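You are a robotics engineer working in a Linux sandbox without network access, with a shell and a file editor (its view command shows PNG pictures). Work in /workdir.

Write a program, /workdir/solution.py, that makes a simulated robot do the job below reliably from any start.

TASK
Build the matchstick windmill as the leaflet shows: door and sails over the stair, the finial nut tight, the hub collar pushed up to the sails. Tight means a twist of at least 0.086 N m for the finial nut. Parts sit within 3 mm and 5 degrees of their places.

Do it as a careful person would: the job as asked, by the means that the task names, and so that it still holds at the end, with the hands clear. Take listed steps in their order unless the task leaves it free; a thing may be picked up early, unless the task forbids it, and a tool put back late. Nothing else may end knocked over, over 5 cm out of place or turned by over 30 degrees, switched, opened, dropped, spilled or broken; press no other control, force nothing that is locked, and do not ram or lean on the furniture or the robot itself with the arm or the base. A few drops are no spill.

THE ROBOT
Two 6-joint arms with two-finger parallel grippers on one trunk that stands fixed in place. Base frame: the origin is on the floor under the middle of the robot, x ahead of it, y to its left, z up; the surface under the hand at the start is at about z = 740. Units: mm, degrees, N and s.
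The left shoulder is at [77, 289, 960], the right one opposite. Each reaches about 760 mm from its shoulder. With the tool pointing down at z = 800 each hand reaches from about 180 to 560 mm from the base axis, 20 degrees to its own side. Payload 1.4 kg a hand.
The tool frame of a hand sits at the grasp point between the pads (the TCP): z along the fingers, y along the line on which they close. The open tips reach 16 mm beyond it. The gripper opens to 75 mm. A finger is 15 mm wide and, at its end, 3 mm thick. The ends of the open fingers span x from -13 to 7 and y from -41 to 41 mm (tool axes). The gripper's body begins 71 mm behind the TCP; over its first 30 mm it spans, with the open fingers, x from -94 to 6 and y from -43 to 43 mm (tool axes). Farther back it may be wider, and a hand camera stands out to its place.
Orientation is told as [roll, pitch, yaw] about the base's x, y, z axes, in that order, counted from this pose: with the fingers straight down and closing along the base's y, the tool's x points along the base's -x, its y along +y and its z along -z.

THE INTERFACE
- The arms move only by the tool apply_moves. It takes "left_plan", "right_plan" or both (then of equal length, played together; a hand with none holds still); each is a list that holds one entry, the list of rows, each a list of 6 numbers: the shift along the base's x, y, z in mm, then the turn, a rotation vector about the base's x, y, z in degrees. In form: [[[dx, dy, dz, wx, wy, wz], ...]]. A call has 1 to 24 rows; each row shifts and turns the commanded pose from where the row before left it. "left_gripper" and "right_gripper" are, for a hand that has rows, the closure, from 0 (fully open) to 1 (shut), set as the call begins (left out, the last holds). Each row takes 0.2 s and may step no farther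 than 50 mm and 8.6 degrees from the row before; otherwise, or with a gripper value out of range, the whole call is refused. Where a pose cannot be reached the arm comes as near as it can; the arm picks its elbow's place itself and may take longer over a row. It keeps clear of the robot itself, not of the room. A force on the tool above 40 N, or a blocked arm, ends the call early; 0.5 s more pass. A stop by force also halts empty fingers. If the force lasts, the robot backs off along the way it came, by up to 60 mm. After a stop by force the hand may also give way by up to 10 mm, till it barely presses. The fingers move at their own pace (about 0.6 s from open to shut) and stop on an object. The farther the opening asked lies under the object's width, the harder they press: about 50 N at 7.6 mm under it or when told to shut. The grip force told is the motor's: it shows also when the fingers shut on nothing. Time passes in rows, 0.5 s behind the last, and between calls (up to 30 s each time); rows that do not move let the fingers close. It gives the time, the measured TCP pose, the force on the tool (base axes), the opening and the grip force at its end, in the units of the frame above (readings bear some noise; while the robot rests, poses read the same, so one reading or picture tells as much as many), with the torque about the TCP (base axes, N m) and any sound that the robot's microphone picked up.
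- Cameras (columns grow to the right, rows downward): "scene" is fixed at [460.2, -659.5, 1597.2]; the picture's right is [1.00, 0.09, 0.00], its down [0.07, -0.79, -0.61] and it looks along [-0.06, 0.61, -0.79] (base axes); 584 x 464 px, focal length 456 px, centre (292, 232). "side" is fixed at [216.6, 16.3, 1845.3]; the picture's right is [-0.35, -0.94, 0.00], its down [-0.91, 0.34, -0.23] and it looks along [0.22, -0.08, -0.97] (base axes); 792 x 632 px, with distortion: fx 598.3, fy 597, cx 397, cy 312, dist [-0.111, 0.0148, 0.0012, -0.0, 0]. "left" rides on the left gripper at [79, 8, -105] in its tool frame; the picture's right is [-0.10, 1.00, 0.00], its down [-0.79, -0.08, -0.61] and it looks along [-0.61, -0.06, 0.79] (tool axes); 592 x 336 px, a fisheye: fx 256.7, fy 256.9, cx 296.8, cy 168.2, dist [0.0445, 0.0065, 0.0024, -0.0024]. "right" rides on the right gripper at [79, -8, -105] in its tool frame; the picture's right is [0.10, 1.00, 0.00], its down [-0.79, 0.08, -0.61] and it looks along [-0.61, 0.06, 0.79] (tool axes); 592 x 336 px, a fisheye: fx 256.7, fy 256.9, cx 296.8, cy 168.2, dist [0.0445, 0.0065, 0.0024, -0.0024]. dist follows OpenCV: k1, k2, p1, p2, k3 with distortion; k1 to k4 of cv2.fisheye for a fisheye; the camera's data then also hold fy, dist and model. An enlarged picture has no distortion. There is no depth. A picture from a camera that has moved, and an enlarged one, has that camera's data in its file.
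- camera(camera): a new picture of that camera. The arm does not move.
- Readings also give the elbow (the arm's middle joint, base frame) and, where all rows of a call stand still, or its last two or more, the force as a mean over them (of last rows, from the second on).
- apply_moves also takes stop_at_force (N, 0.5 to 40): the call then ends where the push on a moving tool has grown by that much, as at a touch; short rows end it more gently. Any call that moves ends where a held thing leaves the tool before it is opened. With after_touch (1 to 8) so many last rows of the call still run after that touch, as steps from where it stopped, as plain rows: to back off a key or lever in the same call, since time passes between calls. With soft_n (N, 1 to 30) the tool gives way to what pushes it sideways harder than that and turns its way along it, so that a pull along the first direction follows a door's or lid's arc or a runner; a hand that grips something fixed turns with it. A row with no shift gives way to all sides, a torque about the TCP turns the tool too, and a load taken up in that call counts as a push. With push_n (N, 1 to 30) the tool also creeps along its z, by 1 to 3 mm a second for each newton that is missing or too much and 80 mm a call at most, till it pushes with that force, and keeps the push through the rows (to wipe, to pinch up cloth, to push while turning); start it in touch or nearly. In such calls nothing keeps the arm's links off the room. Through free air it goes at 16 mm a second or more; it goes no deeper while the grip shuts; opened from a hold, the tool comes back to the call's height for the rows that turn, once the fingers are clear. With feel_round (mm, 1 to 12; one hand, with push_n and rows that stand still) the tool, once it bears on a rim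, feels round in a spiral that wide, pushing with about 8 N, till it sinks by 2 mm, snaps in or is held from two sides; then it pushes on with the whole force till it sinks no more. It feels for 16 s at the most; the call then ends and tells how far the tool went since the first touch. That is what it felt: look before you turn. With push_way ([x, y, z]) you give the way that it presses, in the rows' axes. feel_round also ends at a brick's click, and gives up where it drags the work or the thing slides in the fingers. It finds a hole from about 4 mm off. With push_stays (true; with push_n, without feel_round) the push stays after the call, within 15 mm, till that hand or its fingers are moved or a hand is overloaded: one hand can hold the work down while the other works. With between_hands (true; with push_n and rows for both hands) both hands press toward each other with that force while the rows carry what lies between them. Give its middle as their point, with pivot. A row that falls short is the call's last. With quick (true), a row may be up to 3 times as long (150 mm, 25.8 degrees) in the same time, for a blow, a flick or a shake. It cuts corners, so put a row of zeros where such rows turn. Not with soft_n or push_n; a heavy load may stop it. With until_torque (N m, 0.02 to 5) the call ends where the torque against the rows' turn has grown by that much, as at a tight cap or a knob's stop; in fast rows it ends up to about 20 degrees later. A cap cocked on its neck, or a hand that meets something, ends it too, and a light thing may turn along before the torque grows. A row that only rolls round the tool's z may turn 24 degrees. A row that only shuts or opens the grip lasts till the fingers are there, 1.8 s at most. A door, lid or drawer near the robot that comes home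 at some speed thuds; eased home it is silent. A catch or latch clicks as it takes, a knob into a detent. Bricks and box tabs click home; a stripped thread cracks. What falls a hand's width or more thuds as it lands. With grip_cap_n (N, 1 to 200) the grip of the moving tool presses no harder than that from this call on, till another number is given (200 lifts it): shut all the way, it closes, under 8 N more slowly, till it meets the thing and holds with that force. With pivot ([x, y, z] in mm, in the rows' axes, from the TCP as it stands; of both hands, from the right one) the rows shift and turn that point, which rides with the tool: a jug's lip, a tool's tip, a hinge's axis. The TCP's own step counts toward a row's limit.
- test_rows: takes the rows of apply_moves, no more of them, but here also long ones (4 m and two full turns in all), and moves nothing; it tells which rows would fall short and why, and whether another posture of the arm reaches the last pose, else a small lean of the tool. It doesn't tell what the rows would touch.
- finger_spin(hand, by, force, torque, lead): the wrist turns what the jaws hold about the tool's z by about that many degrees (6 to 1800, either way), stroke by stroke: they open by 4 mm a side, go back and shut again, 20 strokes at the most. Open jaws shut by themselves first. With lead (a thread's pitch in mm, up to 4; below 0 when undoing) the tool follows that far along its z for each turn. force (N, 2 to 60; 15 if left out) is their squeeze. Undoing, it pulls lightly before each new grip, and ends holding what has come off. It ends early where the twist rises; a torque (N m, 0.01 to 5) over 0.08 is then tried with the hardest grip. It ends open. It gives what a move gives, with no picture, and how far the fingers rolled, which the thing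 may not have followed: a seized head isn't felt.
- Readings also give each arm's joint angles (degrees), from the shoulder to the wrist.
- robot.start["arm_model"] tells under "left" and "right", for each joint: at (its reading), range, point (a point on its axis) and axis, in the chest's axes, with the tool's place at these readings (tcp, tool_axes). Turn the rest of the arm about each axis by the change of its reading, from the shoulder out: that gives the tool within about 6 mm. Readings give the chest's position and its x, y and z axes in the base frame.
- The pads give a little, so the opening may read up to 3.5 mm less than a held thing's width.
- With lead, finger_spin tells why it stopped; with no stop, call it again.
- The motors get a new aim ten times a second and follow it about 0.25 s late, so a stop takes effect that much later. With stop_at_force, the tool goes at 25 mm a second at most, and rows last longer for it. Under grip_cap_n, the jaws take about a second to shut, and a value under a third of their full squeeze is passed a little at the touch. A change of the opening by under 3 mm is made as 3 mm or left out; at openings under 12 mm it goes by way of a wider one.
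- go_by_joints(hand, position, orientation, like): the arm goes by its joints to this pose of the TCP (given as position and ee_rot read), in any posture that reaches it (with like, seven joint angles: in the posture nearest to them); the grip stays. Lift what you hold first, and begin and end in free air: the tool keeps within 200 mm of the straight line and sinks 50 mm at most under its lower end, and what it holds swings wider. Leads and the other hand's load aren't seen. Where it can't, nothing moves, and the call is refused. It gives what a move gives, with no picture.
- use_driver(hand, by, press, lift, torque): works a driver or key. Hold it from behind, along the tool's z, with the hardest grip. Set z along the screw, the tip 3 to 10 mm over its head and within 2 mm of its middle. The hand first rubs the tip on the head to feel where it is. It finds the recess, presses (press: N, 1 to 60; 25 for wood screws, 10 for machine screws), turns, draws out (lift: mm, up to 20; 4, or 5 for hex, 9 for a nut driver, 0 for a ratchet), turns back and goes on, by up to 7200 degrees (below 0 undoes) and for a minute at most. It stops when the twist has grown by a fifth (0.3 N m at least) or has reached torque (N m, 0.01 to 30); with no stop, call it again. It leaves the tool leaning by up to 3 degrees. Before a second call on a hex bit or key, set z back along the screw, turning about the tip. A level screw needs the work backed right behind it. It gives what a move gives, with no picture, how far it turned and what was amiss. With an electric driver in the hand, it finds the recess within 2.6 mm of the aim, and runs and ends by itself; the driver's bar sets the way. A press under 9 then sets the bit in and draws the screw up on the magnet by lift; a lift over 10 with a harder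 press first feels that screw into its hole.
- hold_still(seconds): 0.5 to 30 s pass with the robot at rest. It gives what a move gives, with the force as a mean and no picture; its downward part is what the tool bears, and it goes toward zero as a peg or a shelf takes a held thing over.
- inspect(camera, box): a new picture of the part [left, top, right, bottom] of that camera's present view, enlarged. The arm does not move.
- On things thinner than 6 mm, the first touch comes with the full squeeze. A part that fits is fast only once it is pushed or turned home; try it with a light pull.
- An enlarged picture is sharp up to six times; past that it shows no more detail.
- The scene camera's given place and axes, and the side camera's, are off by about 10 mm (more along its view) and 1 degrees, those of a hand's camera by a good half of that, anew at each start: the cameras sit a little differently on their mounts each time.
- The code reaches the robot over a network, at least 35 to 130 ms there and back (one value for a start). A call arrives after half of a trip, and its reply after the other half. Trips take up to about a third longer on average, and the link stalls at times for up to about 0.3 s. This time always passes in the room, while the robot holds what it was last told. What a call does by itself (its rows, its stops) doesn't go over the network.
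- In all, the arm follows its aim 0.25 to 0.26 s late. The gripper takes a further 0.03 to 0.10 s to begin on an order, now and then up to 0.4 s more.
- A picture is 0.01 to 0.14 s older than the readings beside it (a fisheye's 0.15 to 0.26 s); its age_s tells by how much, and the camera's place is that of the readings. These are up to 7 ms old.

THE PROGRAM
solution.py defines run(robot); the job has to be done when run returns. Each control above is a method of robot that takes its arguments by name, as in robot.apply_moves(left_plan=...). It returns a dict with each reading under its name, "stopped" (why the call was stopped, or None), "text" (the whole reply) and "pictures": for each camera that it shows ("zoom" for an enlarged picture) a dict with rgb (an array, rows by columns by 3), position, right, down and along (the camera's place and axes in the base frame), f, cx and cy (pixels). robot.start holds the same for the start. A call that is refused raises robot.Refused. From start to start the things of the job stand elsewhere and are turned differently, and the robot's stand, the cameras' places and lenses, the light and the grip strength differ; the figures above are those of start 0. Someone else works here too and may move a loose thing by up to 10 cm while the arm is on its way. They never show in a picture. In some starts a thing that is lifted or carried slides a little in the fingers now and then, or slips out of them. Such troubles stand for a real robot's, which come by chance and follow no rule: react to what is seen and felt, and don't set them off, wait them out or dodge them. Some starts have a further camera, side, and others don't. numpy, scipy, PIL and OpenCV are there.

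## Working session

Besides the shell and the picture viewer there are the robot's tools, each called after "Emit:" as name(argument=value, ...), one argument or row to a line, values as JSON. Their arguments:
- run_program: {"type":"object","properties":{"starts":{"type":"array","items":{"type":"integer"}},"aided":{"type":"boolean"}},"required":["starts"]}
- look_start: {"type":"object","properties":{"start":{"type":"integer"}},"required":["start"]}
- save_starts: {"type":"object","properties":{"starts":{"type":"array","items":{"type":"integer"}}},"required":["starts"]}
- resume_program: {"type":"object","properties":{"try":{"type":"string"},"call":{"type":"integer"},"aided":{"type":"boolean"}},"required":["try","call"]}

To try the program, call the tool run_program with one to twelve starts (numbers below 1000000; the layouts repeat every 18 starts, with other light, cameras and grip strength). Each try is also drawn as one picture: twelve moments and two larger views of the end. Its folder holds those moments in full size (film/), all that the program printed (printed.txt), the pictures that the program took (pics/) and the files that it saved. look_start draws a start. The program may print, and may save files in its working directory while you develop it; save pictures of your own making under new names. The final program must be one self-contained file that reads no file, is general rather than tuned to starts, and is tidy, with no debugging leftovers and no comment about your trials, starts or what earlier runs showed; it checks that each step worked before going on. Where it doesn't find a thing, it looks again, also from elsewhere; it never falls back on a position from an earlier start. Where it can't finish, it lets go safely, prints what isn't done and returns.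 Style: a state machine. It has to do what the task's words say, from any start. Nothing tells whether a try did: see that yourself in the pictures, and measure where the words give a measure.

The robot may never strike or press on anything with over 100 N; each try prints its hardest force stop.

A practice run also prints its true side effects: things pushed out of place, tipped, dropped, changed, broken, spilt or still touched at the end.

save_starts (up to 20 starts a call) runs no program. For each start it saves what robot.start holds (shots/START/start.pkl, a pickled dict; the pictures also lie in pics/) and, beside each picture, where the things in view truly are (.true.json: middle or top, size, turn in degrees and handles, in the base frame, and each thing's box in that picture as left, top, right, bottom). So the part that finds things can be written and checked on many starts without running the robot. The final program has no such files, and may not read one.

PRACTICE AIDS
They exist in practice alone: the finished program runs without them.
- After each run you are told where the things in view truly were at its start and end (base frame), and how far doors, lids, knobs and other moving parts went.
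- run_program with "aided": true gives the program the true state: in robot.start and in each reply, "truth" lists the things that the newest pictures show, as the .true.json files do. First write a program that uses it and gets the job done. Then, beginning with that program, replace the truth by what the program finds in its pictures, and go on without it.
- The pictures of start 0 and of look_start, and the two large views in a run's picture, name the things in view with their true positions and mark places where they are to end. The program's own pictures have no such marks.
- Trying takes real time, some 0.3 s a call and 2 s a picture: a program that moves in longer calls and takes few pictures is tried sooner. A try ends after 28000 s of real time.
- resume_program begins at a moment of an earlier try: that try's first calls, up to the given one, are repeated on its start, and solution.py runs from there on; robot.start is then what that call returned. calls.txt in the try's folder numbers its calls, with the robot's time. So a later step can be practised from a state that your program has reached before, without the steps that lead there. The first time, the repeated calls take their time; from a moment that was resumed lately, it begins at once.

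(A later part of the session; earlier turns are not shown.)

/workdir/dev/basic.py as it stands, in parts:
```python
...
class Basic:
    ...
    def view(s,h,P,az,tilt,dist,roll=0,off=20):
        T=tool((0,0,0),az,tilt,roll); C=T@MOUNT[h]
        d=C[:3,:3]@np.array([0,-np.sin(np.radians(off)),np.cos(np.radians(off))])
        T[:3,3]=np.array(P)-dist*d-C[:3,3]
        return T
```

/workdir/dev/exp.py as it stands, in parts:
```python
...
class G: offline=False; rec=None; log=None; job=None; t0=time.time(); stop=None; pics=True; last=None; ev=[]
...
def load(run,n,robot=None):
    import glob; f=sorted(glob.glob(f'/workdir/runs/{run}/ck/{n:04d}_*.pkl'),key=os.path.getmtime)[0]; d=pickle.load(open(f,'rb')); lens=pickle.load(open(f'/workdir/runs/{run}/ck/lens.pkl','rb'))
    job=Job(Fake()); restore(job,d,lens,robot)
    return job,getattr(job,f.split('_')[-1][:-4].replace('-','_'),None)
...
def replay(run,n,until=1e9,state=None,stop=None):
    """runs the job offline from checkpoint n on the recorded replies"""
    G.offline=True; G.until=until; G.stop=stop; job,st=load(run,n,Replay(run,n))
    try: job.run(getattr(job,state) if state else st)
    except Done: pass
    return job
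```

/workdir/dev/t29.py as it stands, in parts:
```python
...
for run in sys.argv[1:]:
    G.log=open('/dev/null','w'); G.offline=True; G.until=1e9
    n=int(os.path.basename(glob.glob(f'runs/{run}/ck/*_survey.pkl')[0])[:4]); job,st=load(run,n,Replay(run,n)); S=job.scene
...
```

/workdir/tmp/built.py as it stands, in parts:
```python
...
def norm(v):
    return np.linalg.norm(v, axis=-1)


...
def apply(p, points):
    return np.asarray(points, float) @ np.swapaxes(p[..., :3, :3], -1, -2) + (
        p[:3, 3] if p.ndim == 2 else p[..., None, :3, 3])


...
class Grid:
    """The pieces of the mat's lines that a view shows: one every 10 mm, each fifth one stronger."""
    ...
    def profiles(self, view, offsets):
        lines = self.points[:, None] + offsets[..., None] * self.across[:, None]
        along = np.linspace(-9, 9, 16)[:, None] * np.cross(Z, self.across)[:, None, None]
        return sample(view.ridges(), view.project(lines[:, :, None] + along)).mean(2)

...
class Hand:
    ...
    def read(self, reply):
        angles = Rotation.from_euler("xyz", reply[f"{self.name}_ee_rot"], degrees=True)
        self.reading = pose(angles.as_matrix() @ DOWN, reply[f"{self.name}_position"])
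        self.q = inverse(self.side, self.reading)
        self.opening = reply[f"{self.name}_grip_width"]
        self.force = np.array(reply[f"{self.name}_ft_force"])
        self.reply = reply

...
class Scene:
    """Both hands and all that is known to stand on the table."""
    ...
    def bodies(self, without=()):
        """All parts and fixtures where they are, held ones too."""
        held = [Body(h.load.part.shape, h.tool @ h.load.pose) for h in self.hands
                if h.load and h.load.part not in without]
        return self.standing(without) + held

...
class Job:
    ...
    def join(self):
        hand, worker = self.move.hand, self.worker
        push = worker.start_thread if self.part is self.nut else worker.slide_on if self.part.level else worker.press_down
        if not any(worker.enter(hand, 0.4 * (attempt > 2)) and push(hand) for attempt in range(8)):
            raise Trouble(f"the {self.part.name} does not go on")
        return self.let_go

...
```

View /workdir/tmp/a.png

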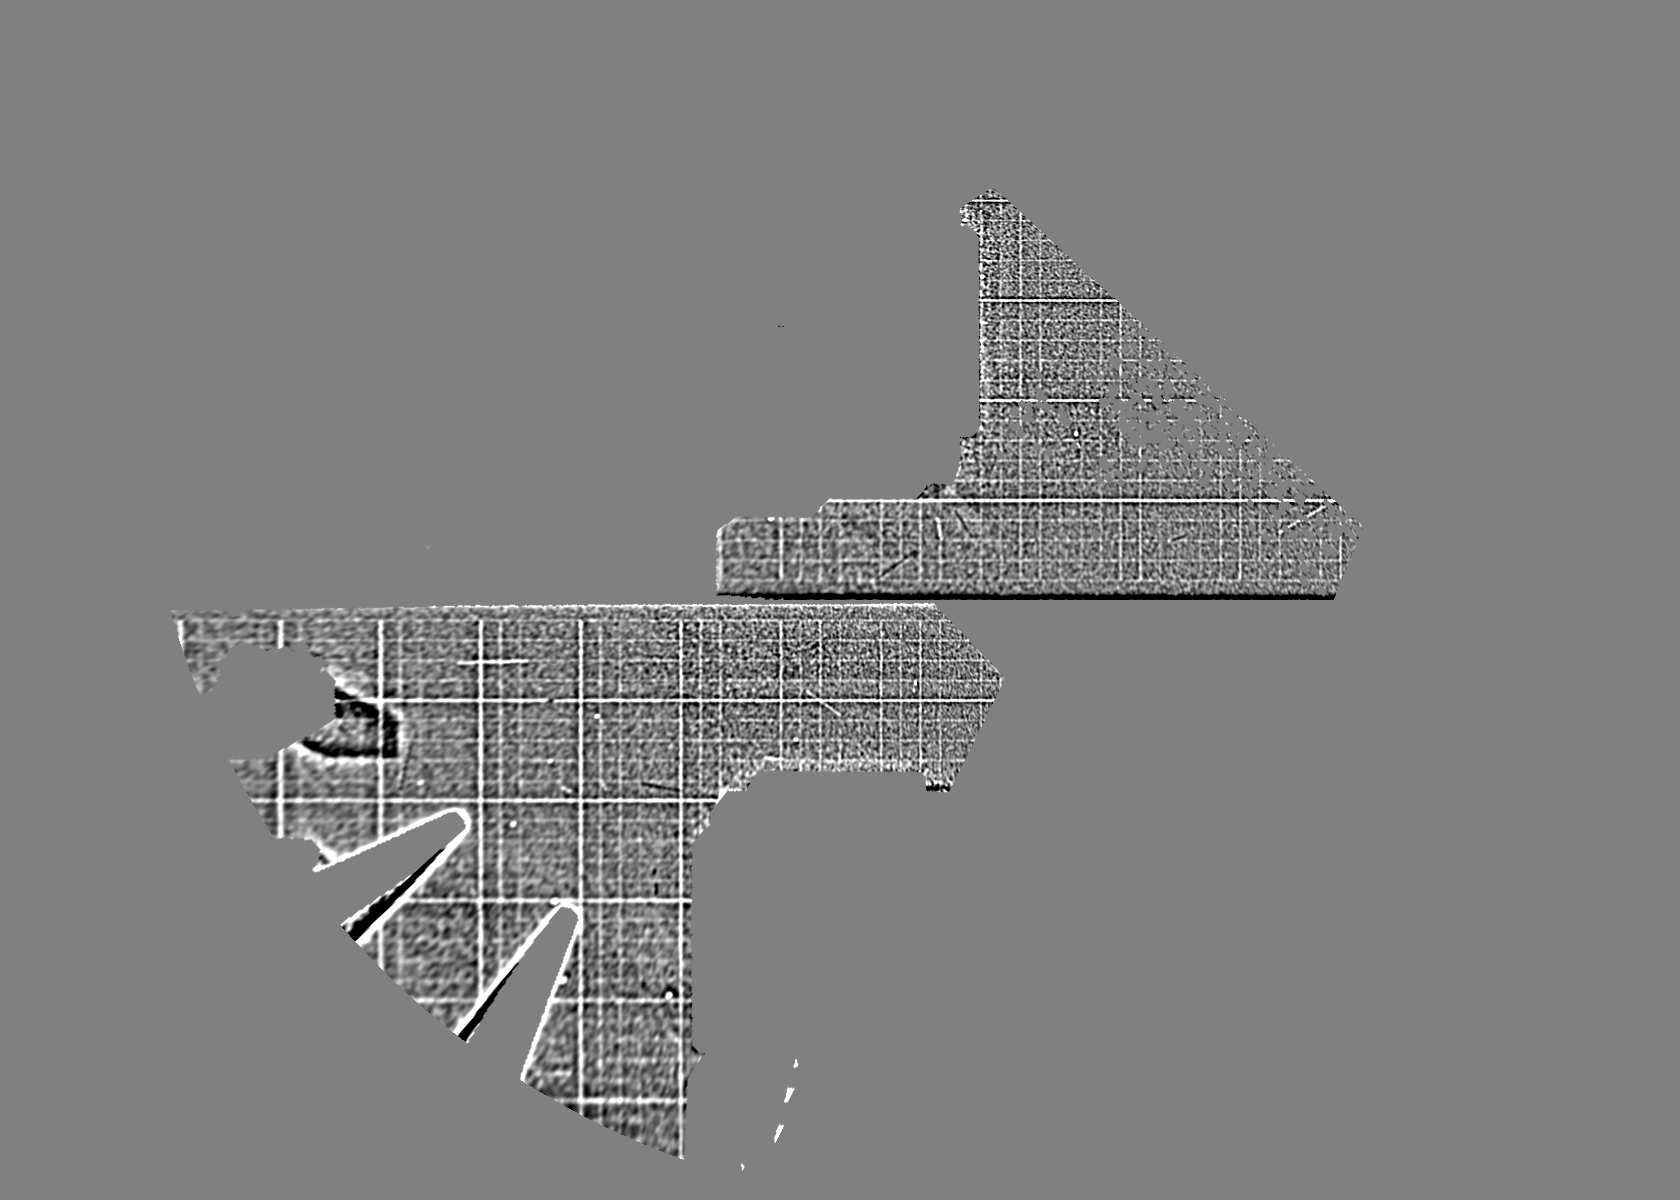

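```bash
cd /workdir; export OMP_NUM_THREADS=1 OPENBLAS_NUM_THREADS=1; cat > dev/t43.py <<'E'
from exp import *
old=Scene.place_camera; out=[]
def pc(self,hand,view,reach=2.0,learn=True):
    r=old(self,hand,view,reach,learn)
    if r:
        g=Grid(view,self.board,self.bodies([self.board])+view.screens); s=g.profiles(view,np.zeros(1))[:,0]
        out.append((G.rec.n,g.axis,apply(inv(self.board.pose),g.points),s,g.pixel*norm(g.slant),view.fit.share))
    return r
Scene.place_camera=pc; G.pics=False; G.log=open('/dev/null','w')
run=sys.argv[1]; n=int(open(f'/workdir/runs/{run}/log.txt').read().split(' == survey')[0].split('\n')[-1])
replay(run,n,int(sys.argv[2]))
pickle.dump(out,open(f'/workdir/tmp/grid_{run}.pkl','wb')); print(run,len(out))
E
cd dev; (timeout 550 python3 t43.py 047_start39 260 &  timeout 550 python3 t43.py 047_start47 260; wait)
```

```text
setback: the left arm was stopped: stopped in row 9 (left hand): the held thing left the tool; the commanded pose is now the measured one
047_start47 68
setback: the left arm fell short
047_start39 79
```

```bash
cd /workdir; export OMP_NUM_THREADS=1 OPENBLAS_NUM_THREADS=1; cat > dev/t44.py <<'E'
import pickle,numpy as np
np.set_printoptions(precision=1,suppress=True,linewidth=200)
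F=[]
for run in ('047_start39','047_start47'):
    D=pickle.load(open(f'/workdir/tmp/grid_{run}.pkl','rb')); S=np.zeros((2,85)); N=np.zeros((2,85))
    for n,ax,loc,s,px,sh in D:
        k=np.where(ax==0,np.round((150+loc[:,0])/10),np.round((420-loc[:,1])/10)).astype(int)
        ref=s[(ax==0)&(k%5!=0)]
        if len(ref)<20: continue
        np.add.at(S,(ax,k),s); np.add.at(N,(ax,k),ref.mean())
    f=S/np.maximum(N,1e-9); F.append(f); print(f[0,:30]); print(f[1,:84])
f=np.mean(F,0); print(''.join(str(int(np.clip(round(2.5*v),0,9))) for v in f[1,1:84]))
pickle.dump(f,open('/workdir/tmp/finger.pkl','wb'))
# model: a line of the texture that is 1024 px long
E
python3 dev/t44.py; grep -B8 -A3 "held thing left" runs/047_start47/log.txt | cut -c1-170 | head -30
```

```text
[0.  0.9 1.1 1.  0.9 2.3 0.9 1.2 1.1 0.6 2.6 1.1 1.  1.1 1.  3.  1.1 1.2 1.2 1.1 2.8 0.9 1.  1.  1.2 2.5 1.  0.8 0.9 0.8]
[ 0.   1.5  1.1  0.4 -0.   1.9  1.2  1.2  0.5 -0.1  1.1  0.5  0.8  0.5  0.1  0.8  0.6  1.1  0.7  0.2  0.5  0.5  1.   0.8  0.3  0.1  0.4  1.1  1.   0.6  0.2  0.3  0.9  1.3  0.8  0.7  0.1  0.8  1.5
  1.   1.2  0.2  0.6  0.9  0.9  1.6 -0.1  0.4  1.   0.9  2.6  0.   0.5  1.1  1.4  2.6  0.2  0.2  1.1  1.9  2.9  0.3  0.1  0.7  1.3  2.7  0.5 -0.   0.5  1.4  2.9  0.9 -0.1  0.5  1.3  3.2  0.9  0.1
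  0.2  0.9  3.2  1.5  0.4  0.5]
[0.  1.  1.1 1.1 0.9 2.7 0.9 1.2 1.2 0.7 2.4 1.1 1.  1.1 0.9 2.2 1.  1.1 1.  0.9 2.2 0.9 1.  1.  1.3 2.5 1.  0.8 0.9 0.8]
[ 0.   1.8  1.3  0.5 -0.1  2.   1.5  1.4  0.8 -0.2  1.7  1.2  1.5  0.7  0.1  0.9  0.9  1.8  0.9  0.3  0.6  0.7  1.2  0.8  0.3  0.1  0.4  1.1  1.2  0.6  0.4  0.4  0.8  1.1  0.7  0.8  0.3  0.9  1.6
  1.1  1.4  0.2  0.7  1.1  0.9  1.4 -0.1  0.5  1.4  1.5  2.4  0.1  0.5  1.1  1.4  2.   0.2  0.3  1.   1.7  2.7  0.4  0.2  0.9  1.7  2.7  0.5  0.1  0.4  1.4  2.6  1.2  0.1  0.7  1.4  3.5  1.1  0.2
  0.3  1.   3.1  1.6  0.5  0.3]
43105332042310224211232101331112322024330222401336013460134710247101473013820128411
97 == take door tier 226s
102  confirm [-0.0 -0.2 -0.1|-0.1 0.1 -0.0] s0.89 c2.1 cam 0.91/261
104  missed [1.2 -0.1 1.5|0.1 -0.0 -0.2]
105  closed 57.3 58
107  load [-0.8 0.9 -0.3|-0.1 0.8 -0.7] s0.83 c2.3 n1 cam 0.90/286
107 == plan door tier 240s
107  plan L cost 0.0 w 58 open None 74 lean 10 q [ 9. 43. 88. 34. 92.  8.]
107 == present door tier 240s
108   <apply_moves> stopped in row 9 (left hand): the held thing left the tool; the commanded pose is now the measured one
108 !! the left arm was stopped: stopped in row 9 (left hand): the held thing left the tool; the commanded pose is now the measured one run<follow<travel<present<present
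108 == recover door tier 243s
111 == locate door tier 245s
117  joint own [-0.2 0.1 -0.1|0.0 0.6 0.0] 0.04 par [-0.1 0.0 0.0|0.0 0.1 0.1] 0.97 1.0
```

```bash
cd /workdir && ls && wc -l src/*.py
```

```text
build.py
dev
pics
runs
shots
solution.py
src
start0
tmp
   121 src/a_geometry.py
   176 src/b_arm.py
   137 src/c_shapes.py
   116 src/d_kit.py
   372 src/e_vision.py
   102 src/f_space.py
   240 src/g_hand.py
   404 src/h_scene.py
   276 src/i_parts.py
   238 src/j_plan.py
   396 src/k_find.py
   336 src/l_work.py
   186 src/m_screw.py
   233 src/n_job.py
  3333 total
```

```bash
cd /workdir && cat src/j_plan.py
```

```text
from i_parts import *

# ----------------------------------------------------------------------------
# Planning: with which hand and grasp a part gets to its seat, if need be by way of the mat
# ----------------------------------------------------------------------------

BACK_OFF = 42.0         # how far along the fingers a hand stands off before and after a grasp
REGRASP_COST = 14.0
NEIGHBOURHOOD = 60.0    # how near another part has to be to hinder a grasp
HANDY_DISTANCE = 400.0  # how far ahead of the robot a part is easiest to take


class Move:
    """One carry of a part: the hand, the grasp, its opening at both ends, and the part's pose there."""

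    def __init__(self, part, hand, grasp, openings, source, target, final):
        self.part, self.hand, self.grasp = part, hand, grasp
        self.source, self.target, self.final = source, target, final
        self.pick_opening, self.leave_opening = openings


class Place:
    """A pose at which a part may be taken or left, the motions made there, and how much less it is liked."""

    def __init__(self, at, motions=(shift(LIFT / 2 * Z), shift(LIFT * Z)), cost=0.0, seat=False, askew=False,
                 grasps=True):
        self.pose, self.motions, self.cost = at, np.array(motions), cost
        self.seat, self.askew, self.grasps = seat, askew, grasps


class Planner:
    """Weighs every grasp of a part, by either hand, at the places where it may be taken or left."""

    def __init__(self, scene, part, unheeded=(), grasps=None):
        self.scene, self.part, self.unheeded = scene, part, [part, *unheeded]
        self.holder = next((hand for hand in scene.hands if hand.load), None)
        self.grasps = list(grasps or part.grasps)
        if self.holder:
            load = self.holder.load
            self.grasps.append(Grasp(inv(load.pose), load.grasp.width, 0, load.grasp.openings))
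        self.tools = np.array([grasp.tool for grasp in self.grasps])
        self.costs = np.array([grasp.cost for grasp in self.grasps], float)
        self.checked, self.cost, self.legs = {}, np.inf, []

    def reach_costs(self, place):
        """By hand and grasp, the cost of the arm's posture at the part, in the motions, and backed off."""
        tools = place.pose @ self.tools
        usable = np.flatnonzero((tools[:, 2, 2] < 0.45) & place.grasps)
        tools, costs = tools[usable], np.full((2, len(tools)), np.inf)
        if not len(usable):
            return costs
        ends = np.stack([tools, tools @ shift(0, 0, -BACK_OFF)] + [motion @ tools for motion in place.motions[1:]])
        joints = np.stack([hand.model.joints(ends, rounds=0) for hand in self.scene.hands], -3)
        least, stretch = slack(joints).min(0), np.maximum(90 - joints[0, ..., 2] / DEG, 0)
        flatness = np.maximum(np.arccos(np.clip(-tools[:, 2, 2], -1, 1)) / DEG - 45, 0)
        cost = (np.maximum(20 - least, 0) / 7) ** 2 + (flatness / 25) ** 2 + (stretch / (12 if place.seat else 20)) ** 2
        for h, hand in enumerate(self.scene.hands):
            free = np.flatnonzero(least[h] > 5)
            free = free[body_room(hand.side, joints[:, h, free]).min(0) > 2] if len(free) else free
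            costs[h, usable[free]] = cost[h, free] + place.cost
        return costs

    def room(self, hand, grasp, place):
        """The cost of what stands round a grasp, and the opening to come or go with."""
        tool, best = place.pose @ grasp.tool, (np.inf, None)
        needed = -1.0 if self.holder and grasp is self.grasps[-1] else 1.2
        options = dict(without=self.unheeded, enough=8, brush=5, flare=0.06 * place.seat)
        ways = np.array([tool @ shift(0, 0, -back) for back in (0, 12, 26, BACK_OFF)])
        shut = self.scene.room(hand, np.array([tool, *(place.motions @ tool)]), grasp.width, **options).min()
        for opening in grasp.openings if shut > needed else ():
            least = min(shut, self.scene.room(hand, ways, opening, **options).min())
            if place.askew:
                balls = gripper_balls(opening)
                least = min(least, clearance(apply(ways, balls[:, :3]), balls[:, 3], [self.part], 8).min())
            cost = (8 - least) ** 2 / 10 + (16 - min(opening - grasp.width, 16)) / 4
            if least > needed and cost < best[0]:
                best = cost, opening
            if least > min(4, shut - 0.1) or least < -6:
                break
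        return best

    def sources(self):
        """The part's pose, and those into which the closing fingers would turn it."""
        part = self.part
        lift = part.lift(part.pose)[:3, 3]
        places = [Place(part.pose, (shift(lift / 2), shift(lift)))]
        if part.pose[2, 3] < MAT_HEIGHT + 30 and not part.in_holder and not part.is_at_seat(part.pose):
            widths = np.array([grasp.width for grasp in self.grasps])
            places += [Place(about(part.centre, turn(Z, angle * DEG)) @ part.pose, cost=abs(angle) / 2.5, askew=True,
                             grasps=(widths < 20) | (abs(angle) < 15)) for angle in (-20, -10, 10, 20)]
            thin = widths < 8
            hinge = np.cross(Z, (part.pose @ self.tools[thin.argmax()])[:3, 1])
            places += [Place(about(part.centre, turn(unit(hinge), angle * DEG)) @ part.pose, cost=abs(angle) / 1.5,
                             askew=True, grasps=thin) for angle in (-12, 12) if thin.any() and norm(hinge) > 0.9]
        return places

    def goals(self):
        part = self.part
        goal = part.goal(part.halt)
        motions = [part.goal(share * (part.depth + HOVER)) @ inv(goal) for share in (0.5, 1)]
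        if part.twist:
            motions += [about(goal[:3, 3], turn(Z, share * part.twist)) for share in (0.5, 1)]
        return [Place(goal @ s, motions, seat=True) for s in part.symmetries]

    def free_points(self):
        """Points on the mat with room for the part, spread over the board and thickest where both hands reach."""
        part, board = self.part, self.scene.board
        half = BOARD_SIZE / 2 - min(part.shape.radius, 45) - 8
        points = apply(board.pose, [(x, y, 0) for x in np.linspace(-half[0], half[0], 9)
                                    for y in np.linspace(-half[1], half[1], 31)])
        column = points[:, None] + np.outer([5, 25, 50], Z)
        room = clearance(column, np.zeros(3), self.scene.obstacles([part]), 130) - part.shape.radius
        wanted, chosen = self.scene.next_part(), []
        if wanted is not part and wanted.pose is not None:
            room = np.minimum(room, norm(points - wanted.centre) - wanted.shape.radius - part.shape.radius - NEIGHBOURHOOD)
        for k in np.argsort(norm((points[:, :2] - [HANDY_DISTANCE, 0]) / [10, 16]) - np.minimum(room, 30)):
            if room[k] > 6 and all(norm(points[k] - other) > 60 + abs(other[1]) / 8 for other in chosen):
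                chosen.append(points[k])
        return chosen[:13]

    def clear_of_floor(self, rest):
        """By grasp, whether the hand keeps off a plane on which the part rests."""
        tools, lowest = rest @ self.tools, np.zeros(len(self.tools))
        openings = np.array([grasp.openings[-1] for grasp in self.grasps])
        for opening in set(openings):
            balls, own = gripper_balls(opening), openings == opening
            lowest[own] = (apply(tools[own], balls[:, :3])[..., 2] - balls[:, 3]).min(1)
        return lowest > -3.5

    def spots(self, usable):
        """Places where the part could be left on the mat for another grasp, if it comes by a usable one."""
        part, points, spots = self.part, self.free_points(), []
        for rest, tilt in part.rests:
            sides = {tuple((rest @ s)[2, :3].round(2) + 0): rest @ s for s in part.symmetries}
            sides = sorted(((side, self.clear_of_floor(side)) for side in sides.values()),
                           key=lambda option: -(option[1] & usable).sum())
            for k, (side, clear) in enumerate(sides[:2] if tilt > part.least_tilt else ()):
                if k == 0 or (clear & usable).any():
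                    spots += [Place(pose(turn(Z, yaw * DEG), point) @ side, grasps=clear,
                                    cost=(max(20 - tilt / DEG, 0) / 6) ** 2)
                              for point in points for yaw in range(0, 360, 30)]
        return spots

    def to_seat(self):
        """The first move of the cheapest way to the seat."""
        return self.plan([Place(None)] if self.holder else self.sources(), self.goals(), 3)

    def to_mat(self):
        """The move that takes the part to a free place on the mat."""
        usable = (np.arange(len(self.tools)) == len(self.part.grasps)) | (self.holder is None)
        return self.plan([Place(None)] if self.holder else self.sources(), self.spots(usable), 0)

    def cost_of(self, way):
        with contextlib.suppress(NoWay):
            way(self)
        return self.cost

    def hindrance(self):
        """A loose part nearby that is worth moving aside before this one is taken, or None."""
        scene, part = self.scene, self.part
        near = [other for other in scene.parts if other is not part and not other.built and other.pose is not None
                and norm(other.centre - part.centre) < part.shape.radius + other.shape.radius + NEIGHBOURHOOD]
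        best, least = None, self.cost_of(Planner.to_seat) - REGRASP_COST if near else 0
        for other in near:
            cost = Planner(scene, part, [other]).cost_of(Planner.to_seat) if least > 4 else np.inf
            if cost < least:
                cost += Planner(scene, other).cost_of(Planner.to_mat) / 2
            if cost < least:
                best, least = other, cost
        return best

    def in_place(self, motions):
        """A grasp by which the part can be given some motions where it is."""
        place = Place(self.part.pose, motions)
        return self.plan([place], [place], 0)

    def plan(self, sources, goals, regrasps):
        hands, places = self.scene.hands, sources + goals
        table = np.array([np.full((2, len(self.tools)), np.inf) if place.pose is None else self.reach_costs(place)
                          for place in places])
        if self.holder:
            table[0, hands.index(self.holder), -1] = 0
            self.checked[0, hands.index(self.holder), len(self.tools) - 1] = None
        for hand, grasp in self.part.shunned:
            alike = norm(gaps(self.tools, grasp.tool[None]) * [1, 1, 1, 40, 40, 40]) < 12
            table[:, hands.index(hand), alike] += 3

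        def check(k, h, g):
            """Adds the cost of the room round a grasp, once; tells whether that was new."""
            if (k, h, g) in self.checked:
                return False
            cost, self.checked[k, h, g] = self.room(hands[h], self.grasps[g], places[k])
            table[k, h, g] += cost
            return cost > 0

        for allowed in sorted({0, regrasps}):
            if allowed:
                for k, h, g in zip(*np.nonzero(np.isfinite(table[:1]))):
                    check(k, h, g)
                spots = self.spots(np.isfinite(table[0]).any(0))
                table, places = np.array([*table, *map(self.reach_costs, spots)]), places + spots
            while True:
                self.cost, self.legs = self.cheapest(table, len(sources), len(sources + goals), allowed)
                if not any([check(k, h, g) for ends, h, g in self.legs for k in ends]):
                    break
            if self.cost < REGRASP_COST + 6:
                break
        if not self.legs:
            raise NoWay(f"no hand can take the {self.part.name} to its place")
        (first, last), h, g = self.legs[0]
        return Move(self.part, hands[h], self.grasps[g], (self.checked[first, h, g], self.checked[last, h, g]),
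                    places[first].pose, places[last].pose, places[last].seat)

    def cheapest(self, table, goals, spots, regrasps):
        """The least cost from a source to a goal, and the carries: their two places, hand and grasp.

        The table's rows are sources, from goals on goals, and from spots on spots.
        """
        flat = table.reshape(len(table), -1)
        live = np.flatnonzero(np.isfinite(flat[goals:]).any(0))
        flat, own = flat[:, live], np.tile(self.costs, table.shape[1])[live]
        onward = np.full(len(table), np.inf)
        onward[goals:spots], stages = 0, []
        for _ in range(regrasps + 1 if len(live) else 0):
            ends = (flat + onward[:, None]).argmin(0)
            totals = flat + (flat[ends, np.arange(len(ends))] + onward[ends] + own)
            stages.append((ends, totals.argmin(1)))
            onward[spots:] = totals[spots:].min(1) + REGRASP_COST
        if not stages or not np.isfinite(totals[:goals].min()):
            return np.inf, []
        legs, place = [], totals[:goals].min(1).argmin()
        for ends, choices in stages[::-1]:
            choice = choices[place]
            legs.append(((place, ends[choice]), *divmod(live[choice], len(self.costs))))
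            place = ends[choice]
            if place < spots:
                break
        return totals[:goals].min(), legs
```

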